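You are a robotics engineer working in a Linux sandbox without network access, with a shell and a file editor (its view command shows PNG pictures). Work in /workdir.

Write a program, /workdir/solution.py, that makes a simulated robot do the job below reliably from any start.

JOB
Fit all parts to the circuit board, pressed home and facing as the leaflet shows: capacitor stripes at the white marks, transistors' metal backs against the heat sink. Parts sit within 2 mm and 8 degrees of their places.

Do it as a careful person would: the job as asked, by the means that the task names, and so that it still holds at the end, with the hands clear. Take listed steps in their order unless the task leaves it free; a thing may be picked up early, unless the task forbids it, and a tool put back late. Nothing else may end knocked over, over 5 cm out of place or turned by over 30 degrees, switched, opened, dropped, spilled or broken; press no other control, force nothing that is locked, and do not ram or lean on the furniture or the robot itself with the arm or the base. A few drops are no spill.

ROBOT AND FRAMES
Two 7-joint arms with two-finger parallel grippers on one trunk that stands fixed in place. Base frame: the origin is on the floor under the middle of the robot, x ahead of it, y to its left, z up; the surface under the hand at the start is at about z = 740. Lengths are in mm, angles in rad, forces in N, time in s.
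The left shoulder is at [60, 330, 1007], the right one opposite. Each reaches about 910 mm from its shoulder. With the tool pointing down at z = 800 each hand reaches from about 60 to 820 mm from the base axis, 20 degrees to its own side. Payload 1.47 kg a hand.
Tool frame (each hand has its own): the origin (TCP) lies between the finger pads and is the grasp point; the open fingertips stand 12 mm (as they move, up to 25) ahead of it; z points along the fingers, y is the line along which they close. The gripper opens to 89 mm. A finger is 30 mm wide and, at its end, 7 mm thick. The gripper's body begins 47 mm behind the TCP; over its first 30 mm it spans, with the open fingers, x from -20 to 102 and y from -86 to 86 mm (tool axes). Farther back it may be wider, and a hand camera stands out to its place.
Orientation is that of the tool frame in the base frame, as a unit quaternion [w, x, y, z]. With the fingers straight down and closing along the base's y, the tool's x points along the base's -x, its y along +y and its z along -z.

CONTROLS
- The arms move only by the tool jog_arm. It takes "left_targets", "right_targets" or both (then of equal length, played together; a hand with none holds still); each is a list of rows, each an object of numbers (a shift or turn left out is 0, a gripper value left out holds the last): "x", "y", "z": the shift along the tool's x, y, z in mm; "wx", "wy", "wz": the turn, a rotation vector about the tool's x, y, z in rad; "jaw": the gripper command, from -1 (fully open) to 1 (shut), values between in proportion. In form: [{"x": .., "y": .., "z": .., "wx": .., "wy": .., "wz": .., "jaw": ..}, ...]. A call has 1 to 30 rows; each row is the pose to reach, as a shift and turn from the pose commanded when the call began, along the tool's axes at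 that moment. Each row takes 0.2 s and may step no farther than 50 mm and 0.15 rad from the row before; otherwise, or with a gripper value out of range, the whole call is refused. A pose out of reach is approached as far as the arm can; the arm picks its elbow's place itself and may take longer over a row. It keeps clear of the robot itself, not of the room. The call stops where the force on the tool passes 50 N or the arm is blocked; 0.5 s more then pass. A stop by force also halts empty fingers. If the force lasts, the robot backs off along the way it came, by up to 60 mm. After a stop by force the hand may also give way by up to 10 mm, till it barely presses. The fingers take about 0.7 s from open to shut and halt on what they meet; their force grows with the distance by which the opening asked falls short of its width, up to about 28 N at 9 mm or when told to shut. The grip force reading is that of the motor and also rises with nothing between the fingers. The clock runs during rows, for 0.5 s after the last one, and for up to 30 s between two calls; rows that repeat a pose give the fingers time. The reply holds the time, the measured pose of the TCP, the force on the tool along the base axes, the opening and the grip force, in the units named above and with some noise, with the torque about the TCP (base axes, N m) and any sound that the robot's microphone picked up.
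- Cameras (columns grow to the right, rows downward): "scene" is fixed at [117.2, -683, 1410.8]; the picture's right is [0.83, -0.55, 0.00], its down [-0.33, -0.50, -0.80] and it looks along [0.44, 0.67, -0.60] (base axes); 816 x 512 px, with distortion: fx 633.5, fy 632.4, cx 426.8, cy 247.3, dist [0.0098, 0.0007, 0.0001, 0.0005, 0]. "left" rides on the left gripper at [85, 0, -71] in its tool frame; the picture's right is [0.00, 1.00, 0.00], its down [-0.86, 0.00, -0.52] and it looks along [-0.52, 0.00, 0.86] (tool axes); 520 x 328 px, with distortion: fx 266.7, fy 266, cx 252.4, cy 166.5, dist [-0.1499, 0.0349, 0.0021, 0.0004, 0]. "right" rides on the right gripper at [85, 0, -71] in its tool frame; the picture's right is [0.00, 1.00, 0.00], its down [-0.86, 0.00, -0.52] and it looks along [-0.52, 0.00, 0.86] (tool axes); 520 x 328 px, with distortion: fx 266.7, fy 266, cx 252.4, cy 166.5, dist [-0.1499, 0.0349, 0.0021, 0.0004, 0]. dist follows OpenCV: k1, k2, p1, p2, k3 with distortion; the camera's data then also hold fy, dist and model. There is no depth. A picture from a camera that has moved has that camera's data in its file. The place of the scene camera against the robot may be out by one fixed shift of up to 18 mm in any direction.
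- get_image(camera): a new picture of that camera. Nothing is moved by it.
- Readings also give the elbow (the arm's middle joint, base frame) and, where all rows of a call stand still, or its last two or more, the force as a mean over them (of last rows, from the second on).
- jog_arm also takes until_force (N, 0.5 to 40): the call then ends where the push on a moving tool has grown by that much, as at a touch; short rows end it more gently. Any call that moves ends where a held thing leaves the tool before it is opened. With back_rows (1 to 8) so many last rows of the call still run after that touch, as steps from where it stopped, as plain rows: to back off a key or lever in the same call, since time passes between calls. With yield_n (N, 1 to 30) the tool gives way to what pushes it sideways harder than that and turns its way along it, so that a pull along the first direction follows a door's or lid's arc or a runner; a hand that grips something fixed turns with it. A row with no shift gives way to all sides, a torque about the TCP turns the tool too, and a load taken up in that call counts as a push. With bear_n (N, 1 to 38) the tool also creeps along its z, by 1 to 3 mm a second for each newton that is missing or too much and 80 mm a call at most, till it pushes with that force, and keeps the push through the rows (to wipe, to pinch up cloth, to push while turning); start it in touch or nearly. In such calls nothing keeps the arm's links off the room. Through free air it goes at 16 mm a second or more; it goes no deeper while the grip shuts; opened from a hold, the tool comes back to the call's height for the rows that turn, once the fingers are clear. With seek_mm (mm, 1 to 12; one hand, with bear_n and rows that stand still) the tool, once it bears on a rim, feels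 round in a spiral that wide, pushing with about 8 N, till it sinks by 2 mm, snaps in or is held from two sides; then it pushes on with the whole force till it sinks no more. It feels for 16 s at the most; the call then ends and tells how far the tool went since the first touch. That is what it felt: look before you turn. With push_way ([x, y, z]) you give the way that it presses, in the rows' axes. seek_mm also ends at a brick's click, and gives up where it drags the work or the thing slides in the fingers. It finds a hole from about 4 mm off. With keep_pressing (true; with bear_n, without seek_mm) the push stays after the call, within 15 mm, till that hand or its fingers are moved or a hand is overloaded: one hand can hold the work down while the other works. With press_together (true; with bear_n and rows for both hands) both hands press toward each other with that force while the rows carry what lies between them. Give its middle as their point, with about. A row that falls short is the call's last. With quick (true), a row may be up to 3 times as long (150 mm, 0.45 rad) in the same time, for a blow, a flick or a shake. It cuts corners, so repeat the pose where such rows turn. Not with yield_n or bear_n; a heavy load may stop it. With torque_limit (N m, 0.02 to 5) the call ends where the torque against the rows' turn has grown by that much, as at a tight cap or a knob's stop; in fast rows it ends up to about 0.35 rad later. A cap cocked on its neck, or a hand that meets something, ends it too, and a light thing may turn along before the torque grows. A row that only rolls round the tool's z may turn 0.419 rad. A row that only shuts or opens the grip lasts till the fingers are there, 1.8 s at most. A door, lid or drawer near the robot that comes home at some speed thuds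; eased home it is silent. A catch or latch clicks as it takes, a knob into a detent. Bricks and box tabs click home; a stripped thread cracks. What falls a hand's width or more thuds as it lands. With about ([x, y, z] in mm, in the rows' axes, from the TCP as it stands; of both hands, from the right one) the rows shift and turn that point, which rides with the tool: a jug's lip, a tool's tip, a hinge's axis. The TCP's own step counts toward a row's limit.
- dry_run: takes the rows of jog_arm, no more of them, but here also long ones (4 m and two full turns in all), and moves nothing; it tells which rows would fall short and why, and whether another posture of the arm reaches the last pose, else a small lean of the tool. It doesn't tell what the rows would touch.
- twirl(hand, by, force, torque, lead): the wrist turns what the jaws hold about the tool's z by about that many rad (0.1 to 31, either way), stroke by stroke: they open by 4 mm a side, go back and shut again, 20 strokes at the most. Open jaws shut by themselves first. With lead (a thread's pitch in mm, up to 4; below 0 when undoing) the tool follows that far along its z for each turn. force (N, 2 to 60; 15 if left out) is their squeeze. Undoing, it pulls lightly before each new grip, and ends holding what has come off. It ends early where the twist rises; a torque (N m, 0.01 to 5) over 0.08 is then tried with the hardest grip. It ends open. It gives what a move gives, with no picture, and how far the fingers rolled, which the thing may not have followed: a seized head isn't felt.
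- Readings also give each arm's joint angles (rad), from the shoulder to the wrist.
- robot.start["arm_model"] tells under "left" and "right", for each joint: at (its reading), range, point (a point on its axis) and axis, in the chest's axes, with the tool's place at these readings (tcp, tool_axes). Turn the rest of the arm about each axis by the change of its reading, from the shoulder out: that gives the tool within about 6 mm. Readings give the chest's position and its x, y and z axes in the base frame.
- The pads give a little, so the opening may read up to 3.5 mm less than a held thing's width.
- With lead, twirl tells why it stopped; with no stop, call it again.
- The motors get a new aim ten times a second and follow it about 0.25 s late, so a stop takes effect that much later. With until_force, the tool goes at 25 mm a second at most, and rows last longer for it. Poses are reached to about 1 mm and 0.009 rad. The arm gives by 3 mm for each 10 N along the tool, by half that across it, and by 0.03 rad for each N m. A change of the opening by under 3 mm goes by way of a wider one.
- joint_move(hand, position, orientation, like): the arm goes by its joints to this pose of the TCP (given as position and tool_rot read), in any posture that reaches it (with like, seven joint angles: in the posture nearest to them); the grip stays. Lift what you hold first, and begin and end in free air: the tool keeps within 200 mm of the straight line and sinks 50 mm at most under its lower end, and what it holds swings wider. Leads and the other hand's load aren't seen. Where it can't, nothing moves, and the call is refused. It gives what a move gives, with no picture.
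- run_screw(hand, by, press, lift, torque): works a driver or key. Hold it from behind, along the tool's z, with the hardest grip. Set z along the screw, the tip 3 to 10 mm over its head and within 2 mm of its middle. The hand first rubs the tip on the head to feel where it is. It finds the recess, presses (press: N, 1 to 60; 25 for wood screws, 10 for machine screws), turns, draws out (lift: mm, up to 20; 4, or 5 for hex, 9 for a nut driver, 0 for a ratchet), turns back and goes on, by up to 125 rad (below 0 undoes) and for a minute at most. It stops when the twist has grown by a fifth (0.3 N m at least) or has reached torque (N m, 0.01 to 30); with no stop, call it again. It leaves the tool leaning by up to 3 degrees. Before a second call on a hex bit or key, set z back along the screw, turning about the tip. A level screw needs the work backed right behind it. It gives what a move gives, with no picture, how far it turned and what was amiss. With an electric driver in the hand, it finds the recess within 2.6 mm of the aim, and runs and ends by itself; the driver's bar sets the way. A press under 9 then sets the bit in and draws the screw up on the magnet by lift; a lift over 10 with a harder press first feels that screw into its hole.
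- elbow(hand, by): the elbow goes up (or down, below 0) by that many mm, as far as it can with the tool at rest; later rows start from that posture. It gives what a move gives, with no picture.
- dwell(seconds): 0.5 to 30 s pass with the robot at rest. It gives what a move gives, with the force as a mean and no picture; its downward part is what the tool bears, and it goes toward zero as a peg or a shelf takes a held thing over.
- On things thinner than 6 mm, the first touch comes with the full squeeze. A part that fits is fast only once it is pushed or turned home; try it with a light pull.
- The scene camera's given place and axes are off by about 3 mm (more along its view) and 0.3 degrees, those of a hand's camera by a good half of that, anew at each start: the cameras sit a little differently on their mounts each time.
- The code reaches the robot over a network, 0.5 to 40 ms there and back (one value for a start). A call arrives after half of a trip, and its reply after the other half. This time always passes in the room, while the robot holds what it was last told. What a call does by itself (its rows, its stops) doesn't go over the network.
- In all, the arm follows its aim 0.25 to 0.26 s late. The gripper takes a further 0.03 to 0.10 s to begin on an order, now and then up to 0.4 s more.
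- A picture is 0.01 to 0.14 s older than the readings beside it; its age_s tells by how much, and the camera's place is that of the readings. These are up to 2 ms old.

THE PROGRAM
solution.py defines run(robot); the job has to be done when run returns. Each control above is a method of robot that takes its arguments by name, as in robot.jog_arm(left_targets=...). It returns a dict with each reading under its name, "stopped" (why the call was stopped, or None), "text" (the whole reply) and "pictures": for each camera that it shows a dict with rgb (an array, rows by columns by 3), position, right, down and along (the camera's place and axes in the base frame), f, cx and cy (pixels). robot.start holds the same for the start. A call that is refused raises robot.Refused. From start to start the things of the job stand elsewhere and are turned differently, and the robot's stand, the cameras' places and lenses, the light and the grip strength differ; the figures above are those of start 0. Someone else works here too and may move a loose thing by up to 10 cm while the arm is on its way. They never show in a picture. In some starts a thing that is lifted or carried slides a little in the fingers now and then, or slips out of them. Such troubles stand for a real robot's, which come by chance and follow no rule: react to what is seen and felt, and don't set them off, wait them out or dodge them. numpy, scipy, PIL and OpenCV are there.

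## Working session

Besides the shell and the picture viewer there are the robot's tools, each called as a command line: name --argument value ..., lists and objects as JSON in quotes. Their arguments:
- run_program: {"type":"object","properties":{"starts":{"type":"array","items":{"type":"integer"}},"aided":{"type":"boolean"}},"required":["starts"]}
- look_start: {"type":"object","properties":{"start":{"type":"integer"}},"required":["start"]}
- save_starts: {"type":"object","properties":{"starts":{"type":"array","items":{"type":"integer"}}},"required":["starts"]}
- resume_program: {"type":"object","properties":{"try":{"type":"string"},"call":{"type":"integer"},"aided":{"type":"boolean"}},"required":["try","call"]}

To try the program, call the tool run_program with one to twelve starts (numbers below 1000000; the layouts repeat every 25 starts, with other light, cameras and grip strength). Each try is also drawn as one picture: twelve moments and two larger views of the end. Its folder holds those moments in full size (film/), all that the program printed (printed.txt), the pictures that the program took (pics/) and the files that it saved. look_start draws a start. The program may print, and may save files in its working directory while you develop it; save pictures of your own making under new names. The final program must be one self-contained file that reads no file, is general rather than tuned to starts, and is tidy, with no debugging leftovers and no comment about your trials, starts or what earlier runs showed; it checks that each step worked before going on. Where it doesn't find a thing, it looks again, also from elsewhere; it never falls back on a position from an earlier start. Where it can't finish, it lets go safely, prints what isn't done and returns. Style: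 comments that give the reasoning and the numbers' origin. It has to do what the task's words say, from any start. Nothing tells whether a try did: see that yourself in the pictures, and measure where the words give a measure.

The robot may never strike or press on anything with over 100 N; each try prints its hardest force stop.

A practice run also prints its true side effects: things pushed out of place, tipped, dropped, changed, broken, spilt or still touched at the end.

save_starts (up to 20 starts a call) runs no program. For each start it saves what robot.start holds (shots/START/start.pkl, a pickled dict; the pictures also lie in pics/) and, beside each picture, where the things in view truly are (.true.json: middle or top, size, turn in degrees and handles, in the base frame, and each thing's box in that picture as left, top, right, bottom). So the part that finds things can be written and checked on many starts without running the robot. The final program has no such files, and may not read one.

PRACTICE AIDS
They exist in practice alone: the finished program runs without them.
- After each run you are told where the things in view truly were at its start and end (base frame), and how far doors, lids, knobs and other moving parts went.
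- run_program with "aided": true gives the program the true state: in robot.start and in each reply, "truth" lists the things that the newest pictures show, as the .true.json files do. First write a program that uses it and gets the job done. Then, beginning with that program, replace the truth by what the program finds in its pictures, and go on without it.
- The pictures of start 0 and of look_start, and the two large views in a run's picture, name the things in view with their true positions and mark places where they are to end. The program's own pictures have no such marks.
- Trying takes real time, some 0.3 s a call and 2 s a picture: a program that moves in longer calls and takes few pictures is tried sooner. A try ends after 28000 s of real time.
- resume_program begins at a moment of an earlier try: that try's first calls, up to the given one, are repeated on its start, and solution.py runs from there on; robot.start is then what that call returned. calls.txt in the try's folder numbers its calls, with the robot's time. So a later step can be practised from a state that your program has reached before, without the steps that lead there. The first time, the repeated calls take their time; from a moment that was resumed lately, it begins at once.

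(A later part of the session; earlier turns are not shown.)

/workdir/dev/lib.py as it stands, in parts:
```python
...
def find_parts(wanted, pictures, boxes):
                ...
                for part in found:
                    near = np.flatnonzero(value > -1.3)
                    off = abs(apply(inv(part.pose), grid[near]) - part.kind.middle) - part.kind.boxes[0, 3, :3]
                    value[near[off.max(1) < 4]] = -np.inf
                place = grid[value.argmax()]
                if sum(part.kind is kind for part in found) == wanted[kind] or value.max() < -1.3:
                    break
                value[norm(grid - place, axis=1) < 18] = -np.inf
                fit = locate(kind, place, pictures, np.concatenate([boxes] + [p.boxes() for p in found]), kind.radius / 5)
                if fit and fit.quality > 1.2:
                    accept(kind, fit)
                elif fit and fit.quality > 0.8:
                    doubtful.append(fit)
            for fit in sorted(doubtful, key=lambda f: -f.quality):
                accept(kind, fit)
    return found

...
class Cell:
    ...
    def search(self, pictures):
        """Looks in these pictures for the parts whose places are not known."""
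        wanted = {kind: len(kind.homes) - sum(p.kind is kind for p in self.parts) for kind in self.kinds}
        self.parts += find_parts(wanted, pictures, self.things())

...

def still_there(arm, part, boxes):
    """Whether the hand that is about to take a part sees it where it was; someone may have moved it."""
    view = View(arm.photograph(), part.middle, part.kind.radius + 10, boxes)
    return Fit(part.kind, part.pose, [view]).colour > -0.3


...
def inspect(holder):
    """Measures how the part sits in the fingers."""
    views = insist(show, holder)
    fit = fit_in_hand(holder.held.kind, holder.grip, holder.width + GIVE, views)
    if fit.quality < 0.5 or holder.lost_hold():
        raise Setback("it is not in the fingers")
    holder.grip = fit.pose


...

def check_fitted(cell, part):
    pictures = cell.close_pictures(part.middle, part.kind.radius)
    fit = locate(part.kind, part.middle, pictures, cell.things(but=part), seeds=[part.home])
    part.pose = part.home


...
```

```bash
cd /workdir; cat > dev/lg.py <<'EOF'
# lg.py run from to : compact log
import sys,re
L=open(f'/workdir/runs/{sys.argv[1]}/log.txt').read().split('\n'); a,b=float(sys.argv[2]),float(sys.argv[3]); out=[]
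for l in L:
    m=re.match(r'\s*(\d+) (.*)',l)
    if not m or not a<=int(m[1])<=b: continue
    s=' '.join(m[2].split())
    if s in('let_go','recover','= find_parts','check_fitted') or re.search(r'F \[.*\]$',s) and len(sys.argv)<5: continue
    s=re.sub(r'stopped in row \d+ \(\w+ hand\): ','',s); s=s.replace('; the commanded pose is now the measured one','').replace('jog_arm ','').replace('it sank and bears again, or is held from two sides','SANK').replace('. ',' ').replace('.]',']').replace('[ ','[').replace('= ','').replace('still_there','st')
    print(m[1],s[:200])
EOF
python3 dev/lg.py 016_start8 0 620
```

```text
21 overview right
60 overview left
85 find_leaflet [199 106 -30] 4.25
85 find_parts heat sink [83 309 12] q1.3 ERR[0.2 0.3 0.5] yaw0 tilt0(0); capacitor [153 -286 -17] q1.7 ERR[0.3 0.1 -0.3] yaw2 tilt-1(90); capacitor [186 -328 -18] q1.8 ERR[0 0.2 -0.7] yaw1 tilt1(90); cap
85 fill ######## transistor1 cpu 57 real 265 call 63
85 look_at transistor [-5 181 8] z[-0.05 0.03 1 ]
122 locate logic card q1.48 c2.09[1.8 2.3 1.8] o0.52 lead509 d[-0.4 -0 -0.3] 5.2deg ERR[-0.3 0.2 -1.4] yaw0 tilt3(0)
122 locate transistor q1.36 c1.39[0.7 1.8 1.2] o0.47 lead127 d[0.1 -0.1 0.6] 4.5deg ERR[0.2 0.2 0.8] yaw-0 tilt2(0)
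122 locate transistor q1.47 c0.99[1.6 0.6 0.7] o0.52 lead142 d[-0.1 -0 -0.4] 4.1deg ERR[-0.3 0.4 0.5] yaw-3 tilt2(0)
122 pick_up left w5.0 cost0.5 z[0 -0 -1] y[1 0 0] tip[0 -0 5] lean2
129 st True q1.27 c1.13[1.1] o0.44 lead0
134 close_on width 5.1 of 5.0 off [-0.7 0.5 -0.3]
137 inspect left
152 fit_in_hand q0.41 c0.25[1.2 0.2 -0.4 -0.2] o0.49 lead2 d[-0.5 0.5 1.4] 5.1deg w5.0 y[1 -0 -0]
152 SETBACK it is not in the fingers
152 lay_down
159 #89 left F [0.5, 0.8, 0.7] w 4.7 [-72.8 -250.5 -0 ] FORCE
163 look_at transistor [-5 277 8] z[-0.04 -0.03 1 ]
174 locate heat sink q1.38 c2.08[2.1 2.2 2 ] o0.48 lead406 d[-0.2 0.2 -0.4] 0.6deg ERR[-0 0.4 0 ] yaw0 tilt0(0)
174 locate transistor q1.46 c1.36[2 1.3 0.5] o0.51 lead117 d[-0.2 0.1 -0.6] 3.1deg ERR[-0.2 0.2 0.2] yaw-3 tilt3(0)
174 locate transistor q1.36 c1.09[1 0.5 1.7] o0.47 lead119 d[-0 -0 -0.2] 4.1deg ERR[-0.3 0.1 0.8] yaw-3 tilt2(0)
174 pick_up left w5.0 cost0.5 z[0 -0 -1] y[-1 -0 0] tip[0 -0 5] lean2
180 st True q1.59 c1.59[1.6] o0.56 lead0
186 close_on width 5.3 of 5.0 off [-1 -0.5 0.4]
189 inspect left
208 fit_in_hand q0.98 c0.59[1.7 -0.1 0.2 0.1] o0.49 lead-1 d[-1 -0.4 0.5] 179.8deg w5.1 y[1 0 0]
208 inspect ERR[-0.1 -0.8 0.7] yaw-180 tilt1(40)
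208 press_home left lean1
216 #122 left F [0.3, -0.6, -1.3] w 4.8 [38.8 54 4.3] FORCE
218 #123 left F [-2.5, 2.6, 7.5] w 4.8 [38.9 53.9 -1.7] heard: snap
218 press_home True [0.5 -0.1 -1.7] 0.5deg
230 locate transistor q1.30 c0.97[0.6 1.7 -0.1] o0.45 lead86 d[0.5 -0.4 -1.5] 177.0deg ERR[0.2 -0.1 0 ] yaw-3 tilt3(1)
230 fill ######## transistor2 cpu 71 real 473 call 132
230 look_at transistor [-5 229 7] z[0.05 -0.02 1 ]
239 locate heat sink q1.04 c2.20[2.3 2 ] o0.36 lead47 d[11.5 0.3 -7.9] 9.3deg ERR[11 0.6 -7.9] yaw7 tilt7(0)
239 locate transistor q1.27 c1.38[0.4 1.9 1.6] o0.44 lead129 d[-0.4 -0.4 0.3] 2.0deg ERR[-0.5 -0.2 0.6] yaw-4 tilt2(0)
239 pick_up left w5.0 cost0.5 z[0 -0 -1] y[-1 -0 0] tip[0 -0 5] lean2
246 st True q0.99 c0.85[0.8] o0.35 lead0
251 close_on width 5.3 of 5.0 off [-0.1 0.6 -0.8]
254 inspect left
268 fit_in_hand q1.13 c0.68[1 0.6 0.8 0 ] o0.48 lead-1 d[-0.1 0.5 0.4] 180.0deg w5.3 y[1 0 0]
268 inspect ERR[-0.6 -0 -1.2] yaw-179 tilt1(42)
268 press_home left lean1
282 #162 left F [1.0, 0.0, -1.5] w 5.0 [38.7 17.7 3.3] FORCE
284 #163 left F [-1.5, 1.9, 5.6] w 5.0 [38.7 17.7 -2.2] heard: snap
284 press_home True [0.4 -0.3 -2.2] 0.2deg
304 locate transistor q1.44 c0.86[1.7 -0.1 0.4] o0.58 lead117 d[0.4 0.8 -1.1] 179.3deg ERR[0.9 0.6 0.4] yaw1 tilt1(2)
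304 fill ######## transistor3 cpu 79 real 586 call 172
304 look_at transistor [-73 -250 15] z[-0 0 1]
314 locate transistor q1.79 c1.79[1.9 1.5 1.7] o0.63 lead449 d[-15.3 -12.8 -19.5] 89.7deg ERR[0.5 0.4 0.7] yaw-0 tilt-0(90)
314 pick_up left w16.0 cost6.5 z[1 0 0] y[-0 -1 0] tip[0.9 0 -3.5] lean1
324 st True q0.87 c1.45[1.5] o0.31 lead0
330 close_on width 16.0 of 16.0 off [-0.2 -0.6 -0.3]
334 inspect left
350 fit_in_hand q0.94 c0.56[0.7 0.8 0.6 -0.2] o0.52 lead126 d[-0.1 -0.5 0.2] 1.1deg w16.3 y[-0 -1 -0]
350 inspect ERR[0.5 -0.5 1 ] yaw1 tilt-1(140)
350 hand_over from left w5.0 cost3.5 z[0 -0 -1] y[1 0 0] tip[0 0 17] at [-38 11 80]
364 close_on width 5.3 of 5.0 off [0.5 0.5 -0.4]
371 inspect right
390 fit_in_hand q1.28 c0.85[0.8 0.8 1.3 0.3] o0.45 lead76 d[-0.1 0.3 0.2] 0.4deg w5.4 y[1 0 0]
390 inspect ERR[-0.3 -0.6 -1.3] yaw0 tilt0(47)
390 press_home right lean0
401 #223 right F [0.5, -0.3, -0.3] w 5.0 [38.2 -18.3 3.1] FORCE
403 #224 right F [-5.0, -4.7, 8.9] w 5.0 [38.1 -18.5 -2.5] heard: snap
403 press_home True [-0.3 -0.5 -2.5] 0.4deg
416 locate transistor q1.14 c0.69[1.8 0.1 0.2] o0.60 lead119 d[0.7 0.1 -1.6] 2.2deg ERR[0.3 0.1 -0 ] yaw0 tilt1(1)
416 fill ######## transistor4 cpu 89 real 769 call 233
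416 look_at transistor [116 -156 -14] z[0.9 0.28 -0.33]
427 locate capacitor q1.64 c2.39[2 2.5 2.6] o0.57 lead238 d[1.6 -0.7 -1.2] 19.4deg ERR[0.2 -0 -1.2] yaw-0 tilt0(90)
427 locate orange fuse q1.72 c2.49[2.3 2.7 2.3] o0.60 lead557 d[0.1 -0.2 -0.4] 0.7deg ERR[0.5 -0.1 -0.2] yaw-0 tilt1(109)
427 locate transistor q0.81 c0.89[0.8 0.8] o0.28 lead-205 d[2.4 -2.9 -5 ] 77.0deg ERR[79.8 -146.7 -25.7] yaw90 tilt105(1)
427 SETBACK no hand can get at it
427 look_at transistor [118 -159 -19] z[-0.15 0.95 -0.28]
438 locate capacitor q1.60 c2.34[2.6 2.3 2 ] o0.56 lead210 d[-0 -0.8 1.2] 2.0deg ERR[0.2 -0.8 0 ] yaw-0 tilt0(90)
438 locate orange fuse q1.85 c2.57[2.4 2.7 2.4] o0.65 lead655 d[0.4 -0.3 0.8] 0.5deg ERR[0.9 -0.4 0.6] yaw-0 tilt1(109)
438 locate none
438 find_parts MISSING ['transistor']
438 SETBACK it is not where it was seen
438 overview left
469 overview right
491 find_parts transistor [-5 325 8] q1.3 ERR[-0.1 -0 0.7] yaw2 tilt2(0)
491 look_at transistor [-5 325 8] z[-0.04 -0 1 ]
513 locate heat sink q1.07 c2.24[2.4 2.2] o0.38 lead345 d[-8.7 0.1 7.2] 13.5deg ERR[3 1.1 -0.7] yaw1 tilt6(0)
513 locate transistor q1.34 c1.60[0.9 1.9 1.8] o0.47 lead130 d[0.5 0.2 -0.8] 1.7deg ERR[0.6 0.1 -0.1] yaw1 tilt4(0)
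513 pick_up left w5.0 cost0.5 z[0 -0 -1] y[1 0 0] tip[0 -0 6.6] lean4
519 st True q1.42 c1.88[1.9] o0.50 lead0
524 close_on width 4.7 of 5.0 off [0.6 -0.6 0 ]
528 inspect left
542 fit_in_hand q1.51 c1.26[1.4 1 0.9 0.5] o0.53 lead-0 d[-0 -0.6 -0.4] 0.3deg w5.0 y[1 -0 0]
542 inspect ERR[-0.7 -0.9 -0.2] yaw-0 tilt-1(48)
542 press_home left lean0
555 #316 left F [-0.2, -1.1, -0.4] w 4.7 [38.8 -53.6 4.2] FORCE
557 #317 left F [-2.7, 3.0, 6.9] w 4.7 [38.9 -53.8 -1.8] heard: snap
557 press_home True [0.5 0.2 -1.8] 0.2deg
575 locate transistor q1.60 c1.64[0.5 1.7 2.3] o0.56 lead126 d[0.2 0.3 -1.7] 3.3deg ERR[-0.2 0.2 -0.2] yaw-3 tilt1(0)
575 fill ######## heat sink1 cpu 119 real 1012 call 326
575 look_at heat sink [86 310 11] z[-0.06 -0.08 0.99]
591 locate heat sink q1.46 c2.12[2.4 2 2.1] o0.51 lead459 d[-2.7 -0.4 0.8] 5.8deg ERR[0 0.4 0.1] yaw0 tilt0(0)
591 pick_up left w19.4 cost1.7 z[0 -0 -1] y[1 0 0] tip[0 0 28.6] lean0
597 st True q1.40 c2.42[2.4] o0.49 lead0
603 close_on width 19.7 of 19.4 off [-0.5 -0.3 0.4]
606 inspect left
```

```bash
cd /workdir; cat > dev/ins.py <<'EOF'
# ins.py TRY : one line per insertion
import sys,re,glob
for f in sorted(glob.glob(f'/workdir/runs/{sys.argv[1]}_*/log.txt')):
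    print('==',f.split('/')[3]); now=''; cur=None; fih=''; err=''
    for l in open(f):
        s=' '.join(l.split()); m=re.search(r'#### ([a-z ]+\d)',s)
        if m:
            now=m[1][:5]+m[1][-1]
            if cur: print(cur); cur=None
        if len(sys.argv)>2 and not any(now.startswith(k) for k in sys.argv[2:]): continue
        if '= fit_in_hand' in s: fih=re.search(r'q\S+',s)[0]+' '+re.search(r'lead\S+',s)[0]
        if '= inspect' in s: err=re.sub(r'\(\d+\)','',s.split('inspect')[1]).replace('ERR','').replace('. ',' ').replace('.]',']').replace('[ ','[')
        if re.match(r'\d+ press_home',s):
            if cur: print(cur)
            cur=f"{s.split()[0]} {now} {s.split()[2][0]}{s.split()[3][4:]} {fih}{err}:"
        m=re.search(r'jog_arm \w+ F \[(.*?)\] w \S+ \[(.*?)\] (\S.*)',s)
        if m and cur and 'True' not in cur and 'False' not in cur:
            cur+=f" {'F' if 'FORCE' in m[3] else 'seek' if 'sank' in m[3] else '' if 'snap' in m[3] else m[3][-70:-45]}{'SNAP'*('snap' in m[3])}@{m[2].split()[-1]}"
        if '= press_home' in s and cur: cur+=' '+s.split('press_home ')[1].replace('. ',' ')
        if cur and '= locate' in s and 'True' in cur and '|' not in cur: cur+=' | '+' '.join(re.findall(r'q-?\d\S+|o0\S+|lead\S+|d\[.*deg',s)).replace('. ',' ')
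    if cur: print(cur)
EOF
python3 dev/ins.py 016 heat capac relay choke termi yello orang logic | sed 's/\[ /[/g'
```

```text
== 016_start1
832 capac1 r1 q1.04 lead375 [-1.2 -1.4 0.5] yaw4 tilt-0: F@7.2 seekSNAP@1.8 True [-1.7 -0 1.8] 5.0deg | q0.22 o0.51 lead224 d[-0.3 -0.8 0.7] 4.9deg
952 capac2 l0 q1.41 lead264 [0.9 -2.1 -0.3] yaw3 tilt2: F@5.2 seekSNAP@-1.8 True [0.8 -0.8 -1.8] 1.1deg | q0.08 o0.53 lead265 d[0.4 -1.2 1 ] 3.3deg
1128 capac3 l13 q1.52 lead370 [-0.4 -1.5 -0.3] yaw9 tilt-1: F@5.9 seekSNAP@-1.6 True [0.4 -0.9 -1.6] 1.3deg | q-0.10 o0.48 lead253 d[0.2 -0.3 0.1] 1.3deg
1204 relay1 r0 q0.97 lead92 [-2.5 -1 1 ] yaw0 tilt-0: F@19.1 seek@14.5 SNAP@7.7 True [-0.2 1.1 -2.8] 1.0deg | q1.27 o0.45 lead69 d[0.7 -0.1 0.4] 1.2deg
1326 choke1 l14 q1.37 lead404 [1 -1.9 0.2] yaw-1 tilt-2: F@3.8 seekSNAP@-1.4 True [-0.9 -0 -1.4] 0.8deg | q1.47 o0.51 lead248 d[0 -0.2 -0.1] 1.6deg
1444 termi1 l15 q1.30 lead363 [0.1 -1.5 -0 ] yaw0 tilt-0: F@4.7 seekSNAP@-0.1 True [0.2 0.1 -0.1] 0.4deg | q0.55 o0.47 lead213 d[-0.3 -0.1 1 ] 2.8deg
1558 termi2 r1 q0.53 lead-91 [-2.9 -3 1.7] yaw-0 tilt-1: F@7.5 seekSNAP@2.7 True [-0.3 0.5 2.7] 0.6deg | q0.58 o0.21 lead112 d[4.9 0.5 -0.1] 173.3deg
1669 yello1 r1 q0.71 lead153 [-2.6 -1.4 -0 ] yaw0 tilt1: F@20.5 seek@11. F@9.6 False [-3.5 -1.8 43.4] 0.9deg
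1710 yello1 r1 q0.98 lead247 [-2.1 -0.2 -0 ] yaw-1 tilt0: F@17.5 seekSNAP@10.3 True [-1.8 -0.1 -0.2] 0.8deg | q0.58 o0.52 lead118 d[0.2 -0.4 1.4] 3.2deg
1885 orang1 r1 q1.23 lead206 [-1.9 -1.7 0.2] yaw0 tilt-0: F@18.9 seekSNAP@12.3 True [-1.1 0.3 1.8] 0.7deg | q1.17 o0.47 lead360 d[0.6 0.6 1.5] 179.3deg
== 016_start14
736 heat 1 r1 q1.56 lead369 [-0.2 -1.3 -1 ] yaw-0 tilt0: F@6.2 seek@-0.7 SNAP@-1.7 True [-0.4 -1.6 -1.7] 0.4deg | q0.92 o0.52 lead366 d[-0.5 -0.4 -0.5] 1.1deg
858 capac1 l0 q1.15 lead138 [-0.6 -0.9 -0.2] yaw-2 tilt1: F@4.8 seekSNAP@-1.2 True [0.2 0.6 -1.2] 1.1deg | q-0.17 o0.45 lead188 d[0.4 -0.8 -0.3] 3.1deg
967 capac2 l1 q1.36 lead145 [0.9 -1 -0 ] yaw3 tilt-1: F@6. seek@0.1 SNAP@-2.1 True [0.7 0.7 -2.1] 0.4deg | q-0.32 o0.48 lead246 d[0.7 -0.5 0.4] 4.2deg
1045 capac3 r2 q1.18 lead438 [1.2 0.4 -1.4] yaw5 tilt-0: F@4.9 seekSNAP@-2.6 True [-0.2 -0.6 -2.6] 2.9deg | q-0.09 o0.47 lead358 d[0.6 -0.1 0.5] 2.9deg
1316 relay1 r2 q1.20 lead141 [0.5 -1.2 -1 ] yaw-1 tilt2: F@17.4 SNAP@9.2 True [0.5 -0.7 -1.3] 0.2deg | q1.17 o0.41 lead40 d[0.7 0.8 0.2] 2.9deg
1430 choke1 l45 q0.94 lead323 [-0.3 1.4 1.8] yaw0 tilt1: F@6.1 seekSNAP@1.8 True [-0.1 -0.6 1.8] 0.8deg | q1.21 o0.42 lead402 d[0.6 -0.8 0.3] 179.2deg
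1536 termi1 r0 q1.20 lead397 [0.3 -0.2 -1.2] yaw-0 tilt0: F@5.2 seekSNAP@-2.1 True [0.3 -0.8 -2.1] 0.5deg | q0.31 o0.48 lead202 d[0.7 0.4 0.2] 1.0deg
1654 termi2 r0 q0.73 lead282 [0.1 -3.2 0.3] yaw-0 tilt-1: F@6.6 seekSNAP@0.3 True [0.2 -1.4 0.3] 0.3deg | q0.67 o0.36 lead169 d[3.4 0.3 0.8] 179.9deg
1795 yello1 r1 q0.67 lead312 [0.7 -1.9 0.1] yaw1 tilt-1: F@18.2 seekSNAP@10.9 True [-1.4 -1.5 0.4] 0.4deg | q0.53 o0.42 lead60 d[-0.2 -0 1.7] 179.4deg
1906 orang1 l28 q1.20 lead481 [-0.7 1.1 1.7] yaw-0 tilt-1: F@19.1 seek@11.7 SNAP@10.3 True [-2.5 0.4 -0.2] 1.0deg | q1.28 o0.45 lead250 d[-0.4 0.1 0.9] 3.6deg
== 016_start17
488 heat 1 l1 q1.41 lead237 [-0.5 0.9 2.3] yaw0 tilt0: F@10.6 seekSNAP@3.3 True [-1.3 0.9 3.3] 1.1deg | q0.83 o0.52 lead529 d[0.3 0.6 0.7] 179.9deg
620 capac1 l1 q1.12 lead199 [-2.2 1.3 2.8] yaw6 tilt0: F@9.7 seekSNAP@2.2 True [-1.6 -0.1 2.2] 4.1deg | q0.11 o0.60 lead238 d[-1.1 0.6 0.5] 2.8deg
702 capac2 r2 q1.06 lead270 [-1 -0.4 -0.7] yaw3 tilt-0: F@5.7 seekSNAP@-1.6 True [-0 -0.8 -1.6] 2.7deg | q-0.40 o0.50 lead168 d[-0.3 0.3 0.7] 1.8deg
817 capac3 l1 q0.74 lead350 [-1 1.6 2.1] yaw4 tilt-1: F@8.1 seekSNAP@1.6 True [-0.7 -0.3 1.6] 2.2deg | q-0.40 o0.48 lead279 d[0.3 0.2 -0.3] 5.9deg
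893 relay1 r2 q1.07 lead190 [-0.5 -1 0.9] yaw-0 tilt0: F@19.7 seek@16.2 FSNAP@12.8 True [0.6 -1.2 2.3] 1.4deg | q1.36 o0.47 lead67 d[0.9 0.1 0.8] 1.9deg
1010 choke1 l0 q1.32 lead462 [-1.8 -0.1 1.6] yaw-0 tilt-0: F@6.8 seekSNAP@1.5 True [-0.9 0.4 1.5] 0.5deg | q1.28 o0.45 lead214 d[0.5 0.3 0.7] 3.8deg
1117 termi1 r1 q0.97 lead330 [-0.1 -0.9 0.5] yaw1 tilt1: F@5.8 seekSNAP@0. True [0.3 -0.9 0 ] 0.5deg | q0.37 o0.24 lead38 d[3.6 1.5 -1.8] 169.3deg
1220 termi2 r1 q1.28 lead433 [0.1 -0.5 -1.2] yaw0 tilt0: F@4.2 seekSNAP@-1.3 True [-0.2 -1.5 -1.3] 0.5deg | q0.68 o0.29 lead99 d[3.8 0.4 -0.5] 177.6deg
1348 yello1 r1 q0.66 lead262 [-1.1 -2.7 1.8] yaw0 tilt-0: F@22.5 seek@15.2 SNAP@13.1 True [0.9 -1.4 2.6] 1.1deg | q0.89 o0.37 lead192 d[0.4 0.9 0.1] 3.3deg
1501 orang1 l1 q1.36 lead332 [-1.6 1.5 3.1] yaw-1 tilt1: F@23.4 SNAP@13.6 True [-2 2.7 3.1] 1.0deg | q0.95 o0.41 lead264 d[-0.7 0.5 1.5] 179.8deg
== 016_start18
639 heat 1 r1 q1.47 lead503 [-0.3 -0.5 -0.9] yaw1 tilt-0: F@6.8 seekSNAP@-1.4 True [-0.1 -1.4 -1.4] 0.6deg | q1.02 o0.37 lead252 d[2.3 0.3 4.5] 29.9deg
783 capac1 r18 q1.34 lead210 [-0.3 -0.3 -1.1] yaw-4 tilt-0: F@6.5 F@-12.9 True [3.6 4.7 -12.9] 1.4deg | q0.50 o0.50 lead229 d[6.4 8.1 4.1] 26.8deg
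928 capac2 l2 q1.05 lead409 [-1.7 0.3 1 ] yaw-2 tilt1: F@7.1 seekSNAP@-0.1 True [-0.4 0.5 -0.1] 0.5deg | q-0.34 o0.52 lead232 d[0 -0.2 0.1] 1.7deg
1037 capac3 l17 q1.44 lead412 [-0.3 1.1 2.2] yaw3 tilt1: F@8.9 seekSNAP@-0.7 True [-0.6 0.4 -0.7] 2.0deg | q-0.49 o0.53 lead282 d[0.5 -0.2 0.9] 2.1deg
1120 relay1 r4 q0.92 lead-54 [-2 0.3 -2.1] yaw3 tilt-3: F@17.2 F@16.8 False [-1.9 -1.8 38.8] 0.3deg
1154 relay1 r4 q1.17 lead37 [-0.7 -2.8 -1.4] yaw0 tilt-0: F@18.4 seek@13.6 FSNAP@10.5 True [-0.5 -0.3 -0 ] 1.8deg | q1.39 o0.49 lead96 d[-0.4 0.5 1.4] 2.3deg
1553 termi1 r12 q1.01 lead17 [-0.5 -4 1.4] yaw1 tilt-3: F@8.4 seekSNAP@2.7 True [-0.1 -1.1 2.7] 0.6deg | q0.55 o0.52 lead330 d[-0.4 0.2 1.3] 2.8deg
1664 termi2 l1 q1.46 lead416 [-1.5 -0.1 0.8] yaw0 tilt-1: F@6.1 seekSNAP@1.3 True [0.1 0.5 1.3] 0.6deg | q0.48 o0.44 lead198 d[2.6 -0 1.7] 179.3deg
1859 yello1 l1 q0.74 lead276 [-0.9 -1 0 ] yaw0 tilt1: F@18.8 seekSNAP@10. True [-0.3 1.2 -0.5] 0.3deg | q0.56 o0.46 lead224 d[0.4 0.2 1.6] 1.2deg
1974 orang1 l31 q1.34 lead363 [0.1 -1 0.6] yaw1 tilt-1: F@18.8 seek@12.8 F@12.9 F@13. False [-0 0 51.7] 0.2deg
2008 orang1 l30 q1.35 lead248 [-1.2 0.2 1.2] yaw-0 tilt-1: F@21.7 seek@15.2 F@10.4 False [1.7 0.3 56.1] 0.5deg
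2055 orang1 l27 q1.20 lead272 [0.5 0.2 2.1] yaw0 tilt-0:
2154 orang1 r27 q1.18 lead414 [-1.1 -4 0.4] yaw0 tilt-2: F@20.4 seek@12.5 SNAP@10.7 True [-3.6 1.6 0.2] 3.2deg | q0.98 o0.40 lead279 d[0.1 -0.6 1.5] 1.9deg
2236 logic1 l1 q0.60 lead59 [0.6 0 0.9] yaw-1 tilt0: F@14.9 seekSNAP@8.4 True [-1.1 0.8 -0.1] 0.6deg | q1.16 o0.53 lead163 d[0.2 0.1 -0.3] 1.3deg
== 016_start22
787 heat 1 l15 q1.61 lead416 [1.2 -1.4 0.1] yaw-0 tilt-1: F@25.1 F@6.2 seek@0.9 SNAP@-0. True [2.4 -1.8 -0 ] 1.5deg | q0.50 o0.65 lead405 d[0.6 0.2 -0.1] 0.7deg
904 capac1 r31 q1.51 lead484 [-0.4 1.1 1.5] yaw-4 tilt1: F@8.1 seek@1.5 SNAP@-0.3 True [0.7 2 -0.3] 2.9deg | q-0.15 o0.60 lead194 d[0.2 0.3 -0.4] 0.7deg
1098 capac2 l0 q1.33 lead452 [1.1 -0 1.6] yaw5 tilt1: F@8.4 seekSNAP@0.9 True [1 -0.7 0.9] 1.0deg | q-0.08 o0.58 lead192 d[-0.1 -0.3 -0.1] 2.4deg
1179 capac3 r31 q1.45 lead243 [-1 1 0.8] yaw3 tilt1: F@7. seekSNAP@1.1 True [1.4 2.3 1.1] 3.4deg | q-0.54 o0.60 lead254 d[0.5 -0.3 0.3] 2.5deg
1767 relay1 r45 q1.75 lead206 [-0.2 1.1 1.7] yaw0 tilt0: F@21.4 seek@16.7 SNAP@12.7 True [0.6 -3.2 2.2] 3.0deg | q1.22 o0.43 lead69 d[0.1 -0.3 1.7] 9.3deg
1956 choke1 l14 q1.18 lead397 [1.4 1.9 2.2] yaw-1 tilt-1: F@7.3 seekSNAP@2.3 True [-1 0.5 2.3] 0.6deg | q1.64 o0.57 lead294 d[0.2 -0.4 -0.6] 179.5deg
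2068 termi1 r19 q1.40 lead427 [0.8 1.4 0.9] yaw-1 tilt0: F@7.2 seekSNAP@1.1 True [0.6 1.9 1.1] 0.6deg | q0.46 o0.26 lead119 d[2.1 0.5 -0.5] 176.7deg
2180 termi2 r14 q1.52 lead430 [-1.1 -0.2 1.7] yaw0 tilt-0: F@8.3 seekSNAP@2.7 True [0.5 1.7 2.7] 1.0deg | q0.55 o0.25 lead-81 d[3.6 0.3 -3.1] 177.0deg
2302 yello1 r0 q1.02 lead289 [-1.1 -0.2 -0 ] yaw-0 tilt1:
== 016_start8
622 heat 1 l0 q1.79 lead453 [0.1 -0.5 0 ] yaw0 tilt-0: F@8.3 seekSNAP@0.1 True [0.2 0.5 0.1] 0.3deg | q1.19 o0.54 lead158 d[1.8 0.6 0.3] 7.4deg
744 capac1 l0 q1.17 lead307 [-0 -0.1 1.4] yaw3 tilt0: F@7.2 seekSNAP@0. True [0.2 0.5 0 ] 1.8deg | q0.03 o0.51 lead238 d[0.1 0.1 -0.2] 1.5deg
860 capac2 l0 q1.39 lead204 [0.4 -0.1 0.8] yaw-2 tilt1: F@7.6 seekSNAP@1.1 True [-0.3 -0.1 1.1] 4.3deg | q0.11 o0.52 lead234 d[-0.1 -0.2 0.5] 3.2deg
977 capac3 l0 q1.06 lead404 [0.6 0.6 0.8] yaw5 tilt1: F@7.5 seekSNAP@0.5 True [-0.8 2 0.5] 2.4deg | q-0.45 o0.61 lead233 d[-0.1 1 -0.2] 5.4deg
1055 relay1 l1 q0.68 lead201 [-0.7 -0.4 -0.2] yaw-1 tilt1: F@16.2 SNAP@10. True [0.4 0.4 -0.5] 0.3deg | q1.75 o0.61 lead77 d[0.3 -0.5 -0 ] 2.2deg
1189 choke1 r1 q1.35 lead548 [-0.5 -0.8 0.8] yaw-1 tilt1: F@6.2 seekSNAP@1.4 True [-0.1 0.1 1.4] 0.4deg | q1.43 o0.50 lead343 d[0.4 -0.1 -0.3] 6.1deg
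1290 termi1 r0 q1.44 lead325 [-1.3 -1.4 1.6] yaw-0 tilt0: F@6.9 seekSNAP@1.7 True [-0.5 -0.3 1.7] 0.3deg | q0.51 o0.42 lead46 d[1.2 -0.1 -0.2] 179.9deg
1394 termi2 l15 q1.46 lead307 [0.2 0.2 0.6] yaw-1 tilt0: F@7.4 seekSNAP@0.4 True [1.1 0.2 0.4] 1.2deg | q0.56 o0.55 lead178 d[0.2 0 0.7] 1.9deg
1468 yello1 r31 q0.71 lead478 [-1.7 -0.6 -0.4] yaw1 tilt2: F@19.7 seek@14.8 FSNAP@10.9 True [-0.2 -0.2 0.4] 1.8deg | q0.58 o0.55 lead299 d[0.2 -0.1 0.3] 179.8deg
1574 orang1 l14 q1.56 lead364 [-0.7 0.5 0.4] yaw-2 tilt-1: F@20.1 seekSNAP@11.3 True [-2.5 -0.1 0.8] 2.4deg | q0.84 o0.59 lead217 d[0.4 -1 0.4] 3.5deg
1663 logic1 l0 q0.70 lead187 [0.2 0.1 0.6] yaw-1 tilt-0: F@14.9 seekSNAP@8.8 True [0 0.4 0.3] 2.9deg | q1.15 o0.57 lead209 d[0.4 0.7 0.4] 2.5deg
```

```bash
cd /workdir; python3 dev/lg.py 016_start22 425 800 | grep -v "locate [a-gi-z]" | cut -c1-170; echo; python3 dev/lg.py 016_start22 830 1060 | cut -c1-170
```

```text
428 fit_in_hand q1.79 c2.32[2.4 1.6 2.3 2.6] o0.63 lead170 d[-0.2 0 -1.3] 0.7deg w20.4 y[1 -0 -0.01]
428 inspect ERR[0.8 -0.8 1.8] yaw-1 tilt-0(49)
428 hand_over from left w37.6 cost9.2 z[1 0 0] y[0 0 1] tip[11.3 -17 18.8] at [-102 -215 81]
445 close_on width 38.1 of 37.6 off [0.6 1.2 -1.2]
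452 inspect right
468 fit_in_hand q1.54 c2.01[2.8 1.8 1.2 1.7] o0.61 lead263 d[0.4 1 1.4] 0.4deg w38.4 y[0 0 1]
468 inspect ERR[-0.5 1.1 1 ] yaw-0 tilt-0(130)
468 hand_over from right w19.4 cost5.6 z[0 -0.3 -1 ] y[1 0 0] tip[0 20.7 30.3] at [-40 -213 76]
476 #265 joint_move right F [-0.3, -0.5, -1.2] w 0.2 [-27.9 -222 90.3] stopped (right hand): the held thing left the tool
476 SETBACK the arm was stopped on its way: stopped (right hand): the held thing left the tool
476 overview left
497 overview right
521 find_parts MISSING ['heat sink']
521 overview left
575 overview right
596 find_parts capacitor [78 -382 -18] q1.5 ERR[-0.5 0.2 -0.7] yaw-5 tilt1(90); capacitor [59 -190 9] q1.5 ERR[-0.5 0.4 0.5] yaw2 tilt1(0); capacitor [60 -250 10] q1.5 ER
596 overview left
650 overview right
674 find_parts heat sink [1 -194 6] q1.3 ERR[-2.2 -7.1 -0.5] yaw-0 tilt1(89); yellow fuse [-133 74 -14] q1.5 ERR[-0.1 0.8 0.5] yaw0 tilt3(87); orange fuse [126 -371 -20] 
674 look_at heat sink [1 -194 6] z[-0.95 0.32 -0 ]
714 locate heat sink q1.70 c2.42[2.3 2.5 2.5] o0.59 lead158 d[2.1 7.1 0.9] 0.3deg ERR[-0.2 0 0.4] yaw-0 tilt1(89)
714 pick_up right w37.6 cost6.6 z[1 0 0] y[0 -0 -1] tip[7.4 -17 18.8] lean2
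724 st True q1.48 c2.75[2.7] o0.52 lead0
730 close_on width 37.9 of 37.6 off [1.2 -0.4 -0.5]
733 inspect right
749 fit_in_hand q1.44 c1.87[2.6 1.6 1.2 1.8] o0.51 lead239 d[1.8 -0.2 -1.2] 0.9deg w38.2 y[-0.01 -0 -1 ]
749 inspect ERR[-0.5 -0.1 1.7] yaw-0 tilt-0(131)
749 hand_over from right w19.4 cost5.6 z[0 -0.3 -1 ] y[1 0 0] tip[0 20.7 30.3] at [-110 -213 76]
766 close_on width 20.0 of 19.4 off [-0.4 0.7 -0.1]
772 inspect left
787 fit_in_hand q1.61 c2.14[2.4 2.5 1.7 1.9] o0.56 lead416 d[-1.3 1 1.6] 0.7deg w20.3 y[1 -0.01 0.01]
787 inspect ERR[1.2 -1.4 0.1] yaw-0 tilt-1(45)
787 press_home left lean15
796 #422 left F [-0.5, 0.2, 0.6] w 20.0 [52.1 0.3 25.1] FORCE
800 #424 left F [0.4, -0.2, -0.5] w 20.0 [52.7 0.1 6.2] FORCE

843 locate orange fuse q1.41 c2.65[2.7 2.5 2.6] o0.49 lead817 d[0.1 -0.5 0.2] 0.7deg ERR[-0.9 -0.2 0.1] yaw-0 tilt-1(111)
843 locate capacitor q1.36 c2.52[2.6 2.5 2.3] o0.48 lead89 d[-0 0.1 0.4] 6.5deg ERR[-0.5 0.3 -0.3] yaw-3 tilt1(90)
843 pick_up right w25.0 cost7.8 z[-0.4 0.7 -0.5] y[-0.9 -0.5 -0 ] tip[1.1 -1.9 -0 ] lean34
854 st True q1.54 c2.62[2.6] o0.54 lead0
860 close_on width 24.9 of 25.0 off [-0.7 0.2 0.6]
863 SETBACK it could not be lifted
863 look_at capacitor [60 -190 9] z[-0.02 -0.01 1 ]
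872 locate capacitor q1.29 c2.00[2 2.2 1.7] o0.45 lead236 d[0.9 -0.8 0.2] 4.1deg ERR[0.2 -0.6 0.6] yaw-4 tilt1(0)
872 locate relay q1.58 c1.76[1.9 1.8 1.6] o0.55 lead72 d[0.3 -0 0.7] 2.9deg ERR[-0.3 -0.3 -0.3] yaw-0 tilt-1(8)
872 locate capacitor q1.38 c2.12[2.2 1.9 2.1] o0.48 lead270 d[0.2 -0.1 -0 ] 3.4deg ERR[0.1 -0 0.3] yaw1 tilt1(0)
872 find_parts MISSING ['capacitor']
872 pick_up right w25.0 cost2.4 z[0.1 0.5 -0.9] y[1 -0.3 0 ] tip[0.3 1.2 13.8] lean31
883 st True q1.76 c2.42[2.4] o0.62 lead0
888 close_on width 24.6 of 25.0 off [0.6 -0.5 0.6]
892 inspect right
904 fit_in_hand q1.51 c1.96[1.6 1.7 2.2 2.2] o0.59 lead484 d[1.2 -0.4 -0.5] 4.4deg w24.9 y[0.98 -0.19 0 ]
904 inspect ERR[-0.4 1.1 1.5] yaw-4 tilt1(76)
904 press_home right lean31
915 #482 right F [0.9, -0.1, 1.0] w 24.6 [-1.7 79.9 8.1] FORCE
924 #483 right F [0.6, 0.4, -0.2] w 24.2 [-2.2 78.9 1.5] SANK
928 #485 right F [-12.1, -7.6, 24.9] w 24.8 [-1.3 82 -0.3] heard: snap
928 press_home True [0.7 2 -0.3] 2.9deg
944 locate capacitor q-0.15 c-0.20[-1.2 -0.2 1 ] o0.60 lead194 d[0.2 0.3 -0.4] 0.7deg ERR[0.2 0.4 -0.2] yaw0 tilt1(0)
944 fill ######## capacitor2 cpu 285 real 1676 call 494
944 look_at capacitor [60 -251 9] z[-0.02 0 1 ]
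957 locate capacitor q1.36 c2.13[2.2 2.1 2 ] o0.48 lead304 d[-0.1 0.5 -0.4] 1.6deg ERR[0.2 -0 0.1] yaw-3 tilt2(0)
957 find_parts MISSING ['capacitor']
957 pick_up right w25.0 cost3.1 z[0.5 -0.1 -0.9] y[0.3 1 0 ] tip[13.4 -3.6 25.7] lean30
967 st True q1.14 c2.15[2.1] o0.40 lead0
972 close_on width 25.6 of 25.0 off [0.8 -0.4 -0.5]
974 SETBACK it could not be lifted
974 overview left
975 POSTURE right [0.08 0.83 0.01 1.33 0.64 0.84 1.55] [-0.2 -0.83 0 2.56 -0 1.42 -0.2 ]
975 #510 joint_move right F [-0.6, 0.7, 0.8] w 0.1 [59.3 -249.3 56.6] stopped (right hand): the held thing left the tool
975 SETBACK the arm was stopped on its way: stopped (right hand): the held thing left the tool
975 overview left
998 overview right
1019 find_parts capacitor [-0 -413 -18] q1.7 ERR[-0.7 -0.6 -0.9] yaw-0 tilt-0(90); capacitor [60 -250 9] q1.6 ERR[-0.4 0 -0 ] yaw-1 tilt1(0)
1019 look_at capacitor [-0 -413 -18] z[0.5 -0.87 0 ]
1034 locate capacitor q1.54 c2.15[2.3 1.6 2.5] o0.54 lead221 d[0.1 0.3 0.1] 0.7deg ERR[-0.6 -0.3 -0.7] yaw0 tilt-1(90)
1034 pick_up right w25.0 cost5.0 z[-1 0 -0] y[0 1 -0] tip[-5 0 -0.5] lean1
1041 st True q1.28 c2.04[2] o0.45 lead0
1046 close_on width 24.5 of 25.0 off [-0.2 -0.2 1.3]
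1050 inspect right
```

```bash
cd /workdir; python3 dev/lg.py 016_start22 1220 1860 | grep -v "locate\|^[0-9]* st \|overview" | cut -c1-150; echo; python3 dev/lg.py 016_start18 330 830 | grep -v "^[0-9]* st \|overview" | cut -c1-150
```

```text
1233 pick_up right w27.4 cost7.6 z[-0.9 0 -0.5] y[0 1 0] tip[7.8 0 16.7] lean50
1247 close_on width 28.7 of 27.4 off [0.7 0.2 -0.5]
1250 inspect right
1268 fit_in_hand q1.77 c1.69[1.5 1.6 1.4 2.2] o0.62 lead270 d[0.1 -0.4 0.1] 1.9deg w29.0 y[0.01 1 0.02]
1268 inspect ERR[-0.7 1.4 0 ] yaw0 tilt-1(10)
1268 hand_over from right w27.4 cost4.3 z[0.3 0 -1 ] y[0 1 0] tip[-17.1 0 7 ] at [-112 -104 79]
1280 close_on width 28.1 of 27.4 off [1.3 0.9 -1 ]
1286 inspect left
1298 POSTURE left [0.54 0.7 0.03 1.44 0.78 0.87 -0.39] [0.57 0.7 -0.01 1.44 0.8 0.88 -1.84]
1298 #697 joint_move left F [0.2, 0.3, 0.6] w 0.3 [-125.2 -200.2 77.9] stopped (left hand): the held thing left the tool
1298 SETBACK the arm was stopped on its way: stopped (left hand): the held thing left the tool
1345 find_parts MISSING ['relay']
1404 find_parts terminal [-169 223 -12] q1.6 ERR[0 -0.7 0.2] yaw0 tilt-1(90); terminal [-159 286 -11] q1.7 ERR[1.1 0.2 0.6] yaw-0 tilt-1(90); yellow f
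1404 look_at relay [-133 -300 -6] z[0.01 -0 -1 ]
1435 pick_up right w27.4 cost4.9 z[0 0 1] y[-1 0 0] tip[0 -10.2 9 ] lean0
1445 close_on width 28.2 of 27.4 off [0.4 -1.1 -1.1]
1448 #788 right F [-0.4, 0.0, -0.8] w 0.0 [-147.3 -303.4 99.6] the held thing left the tool
1448 SETBACK it could not be lifted
1490 find_parts relay [-174 -328 -5] q1.3 ERR[-1.3 0.2 0 ] yaw-0 tilt-2(90)
1490 look_at relay [-174 -328 -5] z[1 -0.04 0.04]
1506 pick_up right w27.4 cost4.7 z[1 0 0] y[-0 -1 0] tip[7.3 0 -5.5] lean1
1517 close_on width 28.1 of 27.4 off [1 1.1 -0.6]
1520 inspect right
1536 fit_in_hand q0.84 c0.92[1.1 0.8 0.4 1.1] o0.29 lead41 d[1.6 0.6 -2.5] 175.4deg w28.4 y[-0.1 0.96 -0.27]
1536 inspect ERR[-0.5 0.3 2.8] yaw-173 tilt3(46)
1536 hand_over from right w27.4 cost3.6 z[0 -0.3 -1 ] y[-1 -0 0] tip[0 0.9 15.5] at [-34 -9 84]
1548 close_on width 29.8 of 27.4 off [-0.3 -0.3 0.1]
1555 inspect left
1571 fit_in_hand q1.21 c1.31[2 1.2 1.3 0.6] o0.42 lead17 d[-2 -0.3 4 ] 179.7deg w28.8 y[1 0.01 -0.03]
1571 inspect ERR[1.4 -1.6 0.5] yaw0 tilt-0(52)
1571 hand_over from left w27.4 cost7.1 z[0 1 -0] y[-1 -0 -0] tip[0 12.1 -5.5] at [-40 -209 81]
1587 close_on width 28.3 of 27.4 off [0.3 -0.3 -0.2]
1594 inspect right
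1602 #883 joint_move right F [0.1, -0.3, 0.5] w 0.0 [-114.7 -198.5 93.6] heard: thud stopped (right hand): the held thing left the tool
1602 SETBACK the arm was stopped on its way: stopped (right hand): the held thing left the tool
1648 find_parts MISSING ['relay']
1700 find_parts terminal [-159 286 -12] q1.6 ERR[0.9 -0.1 0.2] yaw0 tilt-2(90); terminal [-169 224 -12] q1.5 ERR[0.3 -0.6 0.3] yaw0 tilt-0(90); yellow
1700 look_at relay [-184 -83 -5] z[-0.99 0.14 -0.01]
1736 pick_up right w27.4 cost4.3 z[0 0.7 -0.7] y[1 0 0] tip[0 -1.7 13.9] lean45
1749 close_on width 28.2 of 27.4 off [0.5 1.2 -1 ]
1752 inspect right
1767 fit_in_hand q1.75 c1.08[1.9 1.1 0.5 0.7] o0.61 lead206 d[0.3 1 -2.4] 0.5deg w28.5 y[1 -0 -0]
1767 inspect ERR[-0.2 1.1 1.7] yaw0 tilt0(79)
1767 press_home right lean45
1779 #987 right F [0.6, -1.2, 0.8] w 28.2 [-1.8 -81.6 21.4] FORCE
1785 #988 right F [0.8, 0.8, 1.1] w 28.2 [-2.3 -86 16.7] SANK
1790 #990 right F [-14.8, -7.6, 28.2] w 28.2 [-1.4 -85.2 12.7] heard: snap
1790 press_home True [0.6 -3.2 2.2] 3.0deg
1806 fill ######## choke1 cpu 418 real 3060 call 1000
1806 look_at choke [-103 -397 -22] z[-0.23 -0.97 -0.04]
1815 pick_up right w26.0 cost5.7 z[1 0 -0.3] y[0 -1 0] tip[-2 0 -6.5] lean17
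1828 close_on width 24.6 of 26.0 off [0.9 -1.3 -1 ]
1831 #1015 right F [0.3, -0.4, -0.7] w 0.1 [-120.1 -394.5 70 ] the held thing left the tool
1831 SETBACK it could not be lifted

342 locate transistor q1.25 c1.03[1.8 0.4 0.8] o0.44 lead198 d[-0.7 0.4 0 ] 3.3deg ERR[-1.5 0.4 0.9] yaw-0 tilt4(0)
342 pick_up left w5.0 cost0.5 z[0 -0 -1] y[1 0 0] tip[0 -0 5] lean4
355 close_on width 5.0 of 5.0 off [-0.3 -0.6 -0.4]
359 inspect left
366 #204 joint_move left F [0.8, 0.9, 0.2] w 0.0 [-47.1 -8.7 78.7] stopped (left hand): the held thing left the tool
366 SETBACK the arm was stopped on its way: stopped (left hand): the held thing left the tool
414 find_parts MISSING ['transistor']
475 find_parts heat sink [157 212 -10] q1.4 ERR[-1.7 0.2 0.6] yaw1 tilt-0(180); capacitor [154 -255 -18] q1.3 ERR[0.2 1 0.2] yaw-1 tilt1(90); capacito
552 find_parts MISSING ['transistor']
552 fill ######## heat sink1 cpu 167 real 996 call 319
552 look_at heat sink [157 212 -10] z[0 -0 -1]
573 locate heat sink q1.37 c2.48[2.5 2.4 2.5] o0.48 lead5591 d[0.3 0 -0.7] 0.3deg ERR[-1.4 0.3 -0.1] yaw0 tilt-0(180)
573 find_parts MISSING ['transistor']
573 pick_up left w19.4 cost5.4 z[0 0 1] y[1 0 -0] tip[0 0 21] lean0
584 close_on width 19.8 of 19.4 off [-0.7 0 0.4]
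587 inspect left
604 fit_in_hand q0.83 c2.09[1.9 2.1 2 2.1] o0.29 lead295 d[4.1 -0.3 5.6] 2.1deg w20.1 y[1 -0 -0.04]
604 inspect ERR[-0.6 -0 1.6] yaw-1 tilt2(120)
604 hand_over from left w19.4 cost4.6 z[0 -0 -1] y[-1 -0 0] tip[0 0 28.6] at [-40 119 130]
616 close_on width 20.1 of 19.4 off [0.5 0.8 -0.6]
623 inspect right
639 fit_in_hand q1.47 c2.20[2.3 2.2 1.4 2.5] o0.52 lead503 d[-1.3 0.5 -1.8] 1.4deg w20.4 y[-1 0 -0.02]
639 inspect ERR[-0.3 -0.5 -0.9] yaw1 tilt-0(59)
639 press_home right lean1
650 #368 right F [0.3, -0.1, 0.3] w 20.1 [52.4 0.7 6.8] FORCE
655 #369 right F [-0.1, 1.3, 0.9] w 20.1 [51.9 -1.4 -1.4] heard: snap SANK
655 press_home True [-0.1 -1.4 -1.4] 0.6deg
668 locate heat sink q1.02 c1.33[1.8 1.3 0.4] o0.37 lead252 d[2.3 0.3 4.5] 29.9deg ERR[4.3 0.3 4.9] yaw1 tilt30(0)
668 fill ######## capacitor1 cpu 181 real 1171 call 378
668 look_at capacitor [154 -255 -18] z[0.97 -0.25 -0.02]
681 locate orange fuse q1.46 c2.40[2.7 2.4 1.8] o0.51 lead619 d[1.4 -1.4 1.9] 176.7deg ERR[2.1 -0.1 1.7] yaw-0 tilt-2(90)
681 locate capacitor q1.38 c1.96[2 1.4 2.3] o0.48 lead349 d[0.8 0.5 3 ] 1.1deg ERR[1 1.4 3.2] yaw-0 tilt2(90)
681 find_parts MISSING ['transistor']
681 pick_up right w25.0 cost5.7 z[0.9 -0.2 -0.3] y[-0.3 -1 0 ] tip[1.6 -0.4 -5.4] lean17
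698 close_on width 24.5 of 25.0 off [0.5 0.6 0.5]
701 inspect right
704 REFUSED joint_move it found no way there; nothing moved [0.28 0.23 0.23 2.12 -0.16 0.46 1.57] [0.44 -0.07 0.54 2.68 -0.39 -0.42 2.88] True
708 REFUSED joint_move it found no way there; nothing moved [0.42 -0.07 0.13 2.43 -0.07 0.31 1.38] [0.97 0.32 0 2.54 -0.24 -0.64 2.68] True
708 REFUSED joint_move it found no way there; nothing moved [0.42 -0.07 0.13 2.43 -0.07 0.31 1.38] [1.07 0.37 0 2.52 -0.11 -0.67 2.63] True
708 REFUSED joint_move it found no way there; nothing moved [0.42 -0.07 0.13 2.43 -0.07 0.31 1.38] [0.86 0.33 -0 2.53 -0.39 -0.65 2.73] True
708 REFUSED joint_move it found no way there; nothing moved [0.42 -0.07 0.13 2.43 -0.07 0.31 1.38] [0.86 0.17 -0 2.61 -0.43 -0.57 2.79] True
708 REFUSED joint_move it found no way there; nothing moved [0.42 -0.07 0.13 2.43 -0.07 0.31 1.38] [0.69 0.05 0.22 2.74 -0.34 -0.57 2.73] True
708 REFUSED joint_move it found no way there; nothing moved [0.42 -0.07 0.13 2.43 -0.07 0.31 1.38] [0.44 -0.07 0.54 2.68 -0.39 -0.42 2.88] True
713 REFUSED joint_move it found no way there; nothing moved [0.46 0.2 0 2.14 -0.2 0.49 1.54] [0.86 0.17 -0 2.61 -0.43 -0.57 2.79] True
713 REFUSED joint_move it found no way there; nothing moved [0.46 0.2 0 2.14 -0.2 0.49 1.54] [0.69 0.05 0.22 2.74 -0.34 -0.57 2.73] True
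713 REFUSED joint_move it found no way there; nothing moved [0.46 0.2 0 2.14 -0.2 0.49 1.54] [0.44 -0.07 0.54 2.68 -0.39 -0.42 2.88] True
718 REFUSED joint_move it found no way there; nothing moved [0.48 0.24 -0.04 2.13 -0.19 0.45 1.51] [0.86 0.17 -0 2.61 -0.43 -0.57 2.79] True
718 REFUSED joint_move it found no way there; nothing moved [0.48 0.24 -0.04 2.13 -0.19 0.45 1.51] [0.69 0.05 0.22 2.74 -0.34 -0.57 2.73] True
718 REFUSED joint_move it found no way there; nothing moved [0.48 0.24 -0.04 2.13 -0.19 0.45 1.51] [0.44 -0.07 0.54 2.68 -0.39 -0.42 2.88] True
723 REFUSED joint_move it found no way there; nothing moved [0.45 0.25 -0.03 2.06 -0.2 0.51 1.49] [0.86 0.17 -0 2.61 -0.43 -0.57 2.79] True
723 REFUSED joint_move it found no way there; nothing moved [0.45 0.25 -0.03 2.06 -0.2 0.51 1.49] [0.69 0.05 0.22 2.74 -0.34 -0.57 2.73] True
723 REFUSED joint_move it found no way there; nothing moved [0.45 0.25 -0.03 2.06 -0.2 0.51 1.49] [0.44 -0.07 0.54 2.68 -0.39 -0.42 2.88] True
727 REFUSED joint_move it found no way there; nothing moved [0.42 0.29 -0.02 2.08 -0.21 0.45 1.48] [0.86 0.17 -0 2.61 -0.43 -0.57 2.79] True
727 REFUSED joint_move it found no way there; nothing moved [0.42 0.29 -0.02 2.08 -0.21 0.45 1.48] [0.69 0.05 0.22 2.74 -0.34 -0.57 2.73] True
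727 REFUSED joint_move it found no way there; nothing moved [0.42 0.29 -0.02 2.08 -0.21 0.45 1.48] [0.44 -0.07 0.54 2.68 -0.39 -0.42 2.88] True
732 REFUSED joint_move it found no way there; nothing moved [0.49 0.36 -0.03 1.97 -0.17 0.49 1.52] [0.86 0.17 -0 2.61 -0.43 -0.57 2.79] True
732 REFUSED joint_move it found no way there; nothing moved [0.49 0.36 -0.03 1.97 -0.17 0.49 1.52] [0.69 0.05 0.22 2.74 -0.34 -0.57 2.73] True
732 REFUSED joint_move it found no way there; nothing moved [0.49 0.36 -0.03 1.97 -0.17 0.49 1.52] [0.44 -0.07 0.54 2.68 -0.39 -0.42 2.88] True
736 #408 joint_move right F [-0.5, 1.1, 0.1] w 0.0 [143 -33.7 61.4] stopped (right hand): the held thing left the tool
736 SETBACK the arm was stopped on its way: stopped (right hand): the held thing left the tool
736 look_at capacitor [129 -141 -6] z[0.41 -0.91 -0.02]
745 locate orange fuse q1.72 c2.39[2.7 2 2.3] o0.60 lead766 d[-1.9 2.3 -2.2] 6.4deg ERR[0.4 2.2 -0 ] yaw1 tilt4(90)
745 locate relay q1.43 c1.06[1.1 0.8 1.3] o0.50 lead112 d[-0.3 0.9 0.3] 2.0deg ERR[0.5 1.4 0.8] yaw-1 tilt2(0)
745 locate capacitor q1.22 c2.11[1.7 2 2.5] o0.43 lead220 d[0 0.7 1.2] 5.4deg ERR[1.1 0.8 0.8] yaw0 tilt-1(90)
745 find_parts capacitor [148 -25 -14] q1.1 ERR[-0.4 -4.7 4.5] yaw-20 tilt32(90); transistor [77 -27 7] q0.9 ERR[38.6 -14.1 -1.3] yaw83 tilt82(2)
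745 pick_up right w25.0 cost4.5 z[0.7 0.2 -0.7] y[-0.3 1 -0 ] tip[0.5 0.1 15.5] lean44
766 close_on width 24.5 of 25.0 off [0.4 -0.1 -0.1]
769 inspect right
783 fit_in_hand q1.34 c1.74[1.5 1.7 2.2 1.5] o0.53 lead210 d[-9.9 -0.4 10.7] 26.5deg w24.8 y[-0.26 0.96 0 ]
783 inspect ERR[-0.3 -0.3 -1.1] yaw-4 tilt-0(41)
783 press_home right lean18
797 #440 right F [-0.5, -0.5, 0.2] w 24.5 [-2 80.4 6.5] FORCE
821 #444 right F [-0.7, -0.6, 1.3] w 24.2 [1.6 84.7 -12.9] FORCE
821 press_home True [3.6 4.7 -12.9] 1.4deg
```

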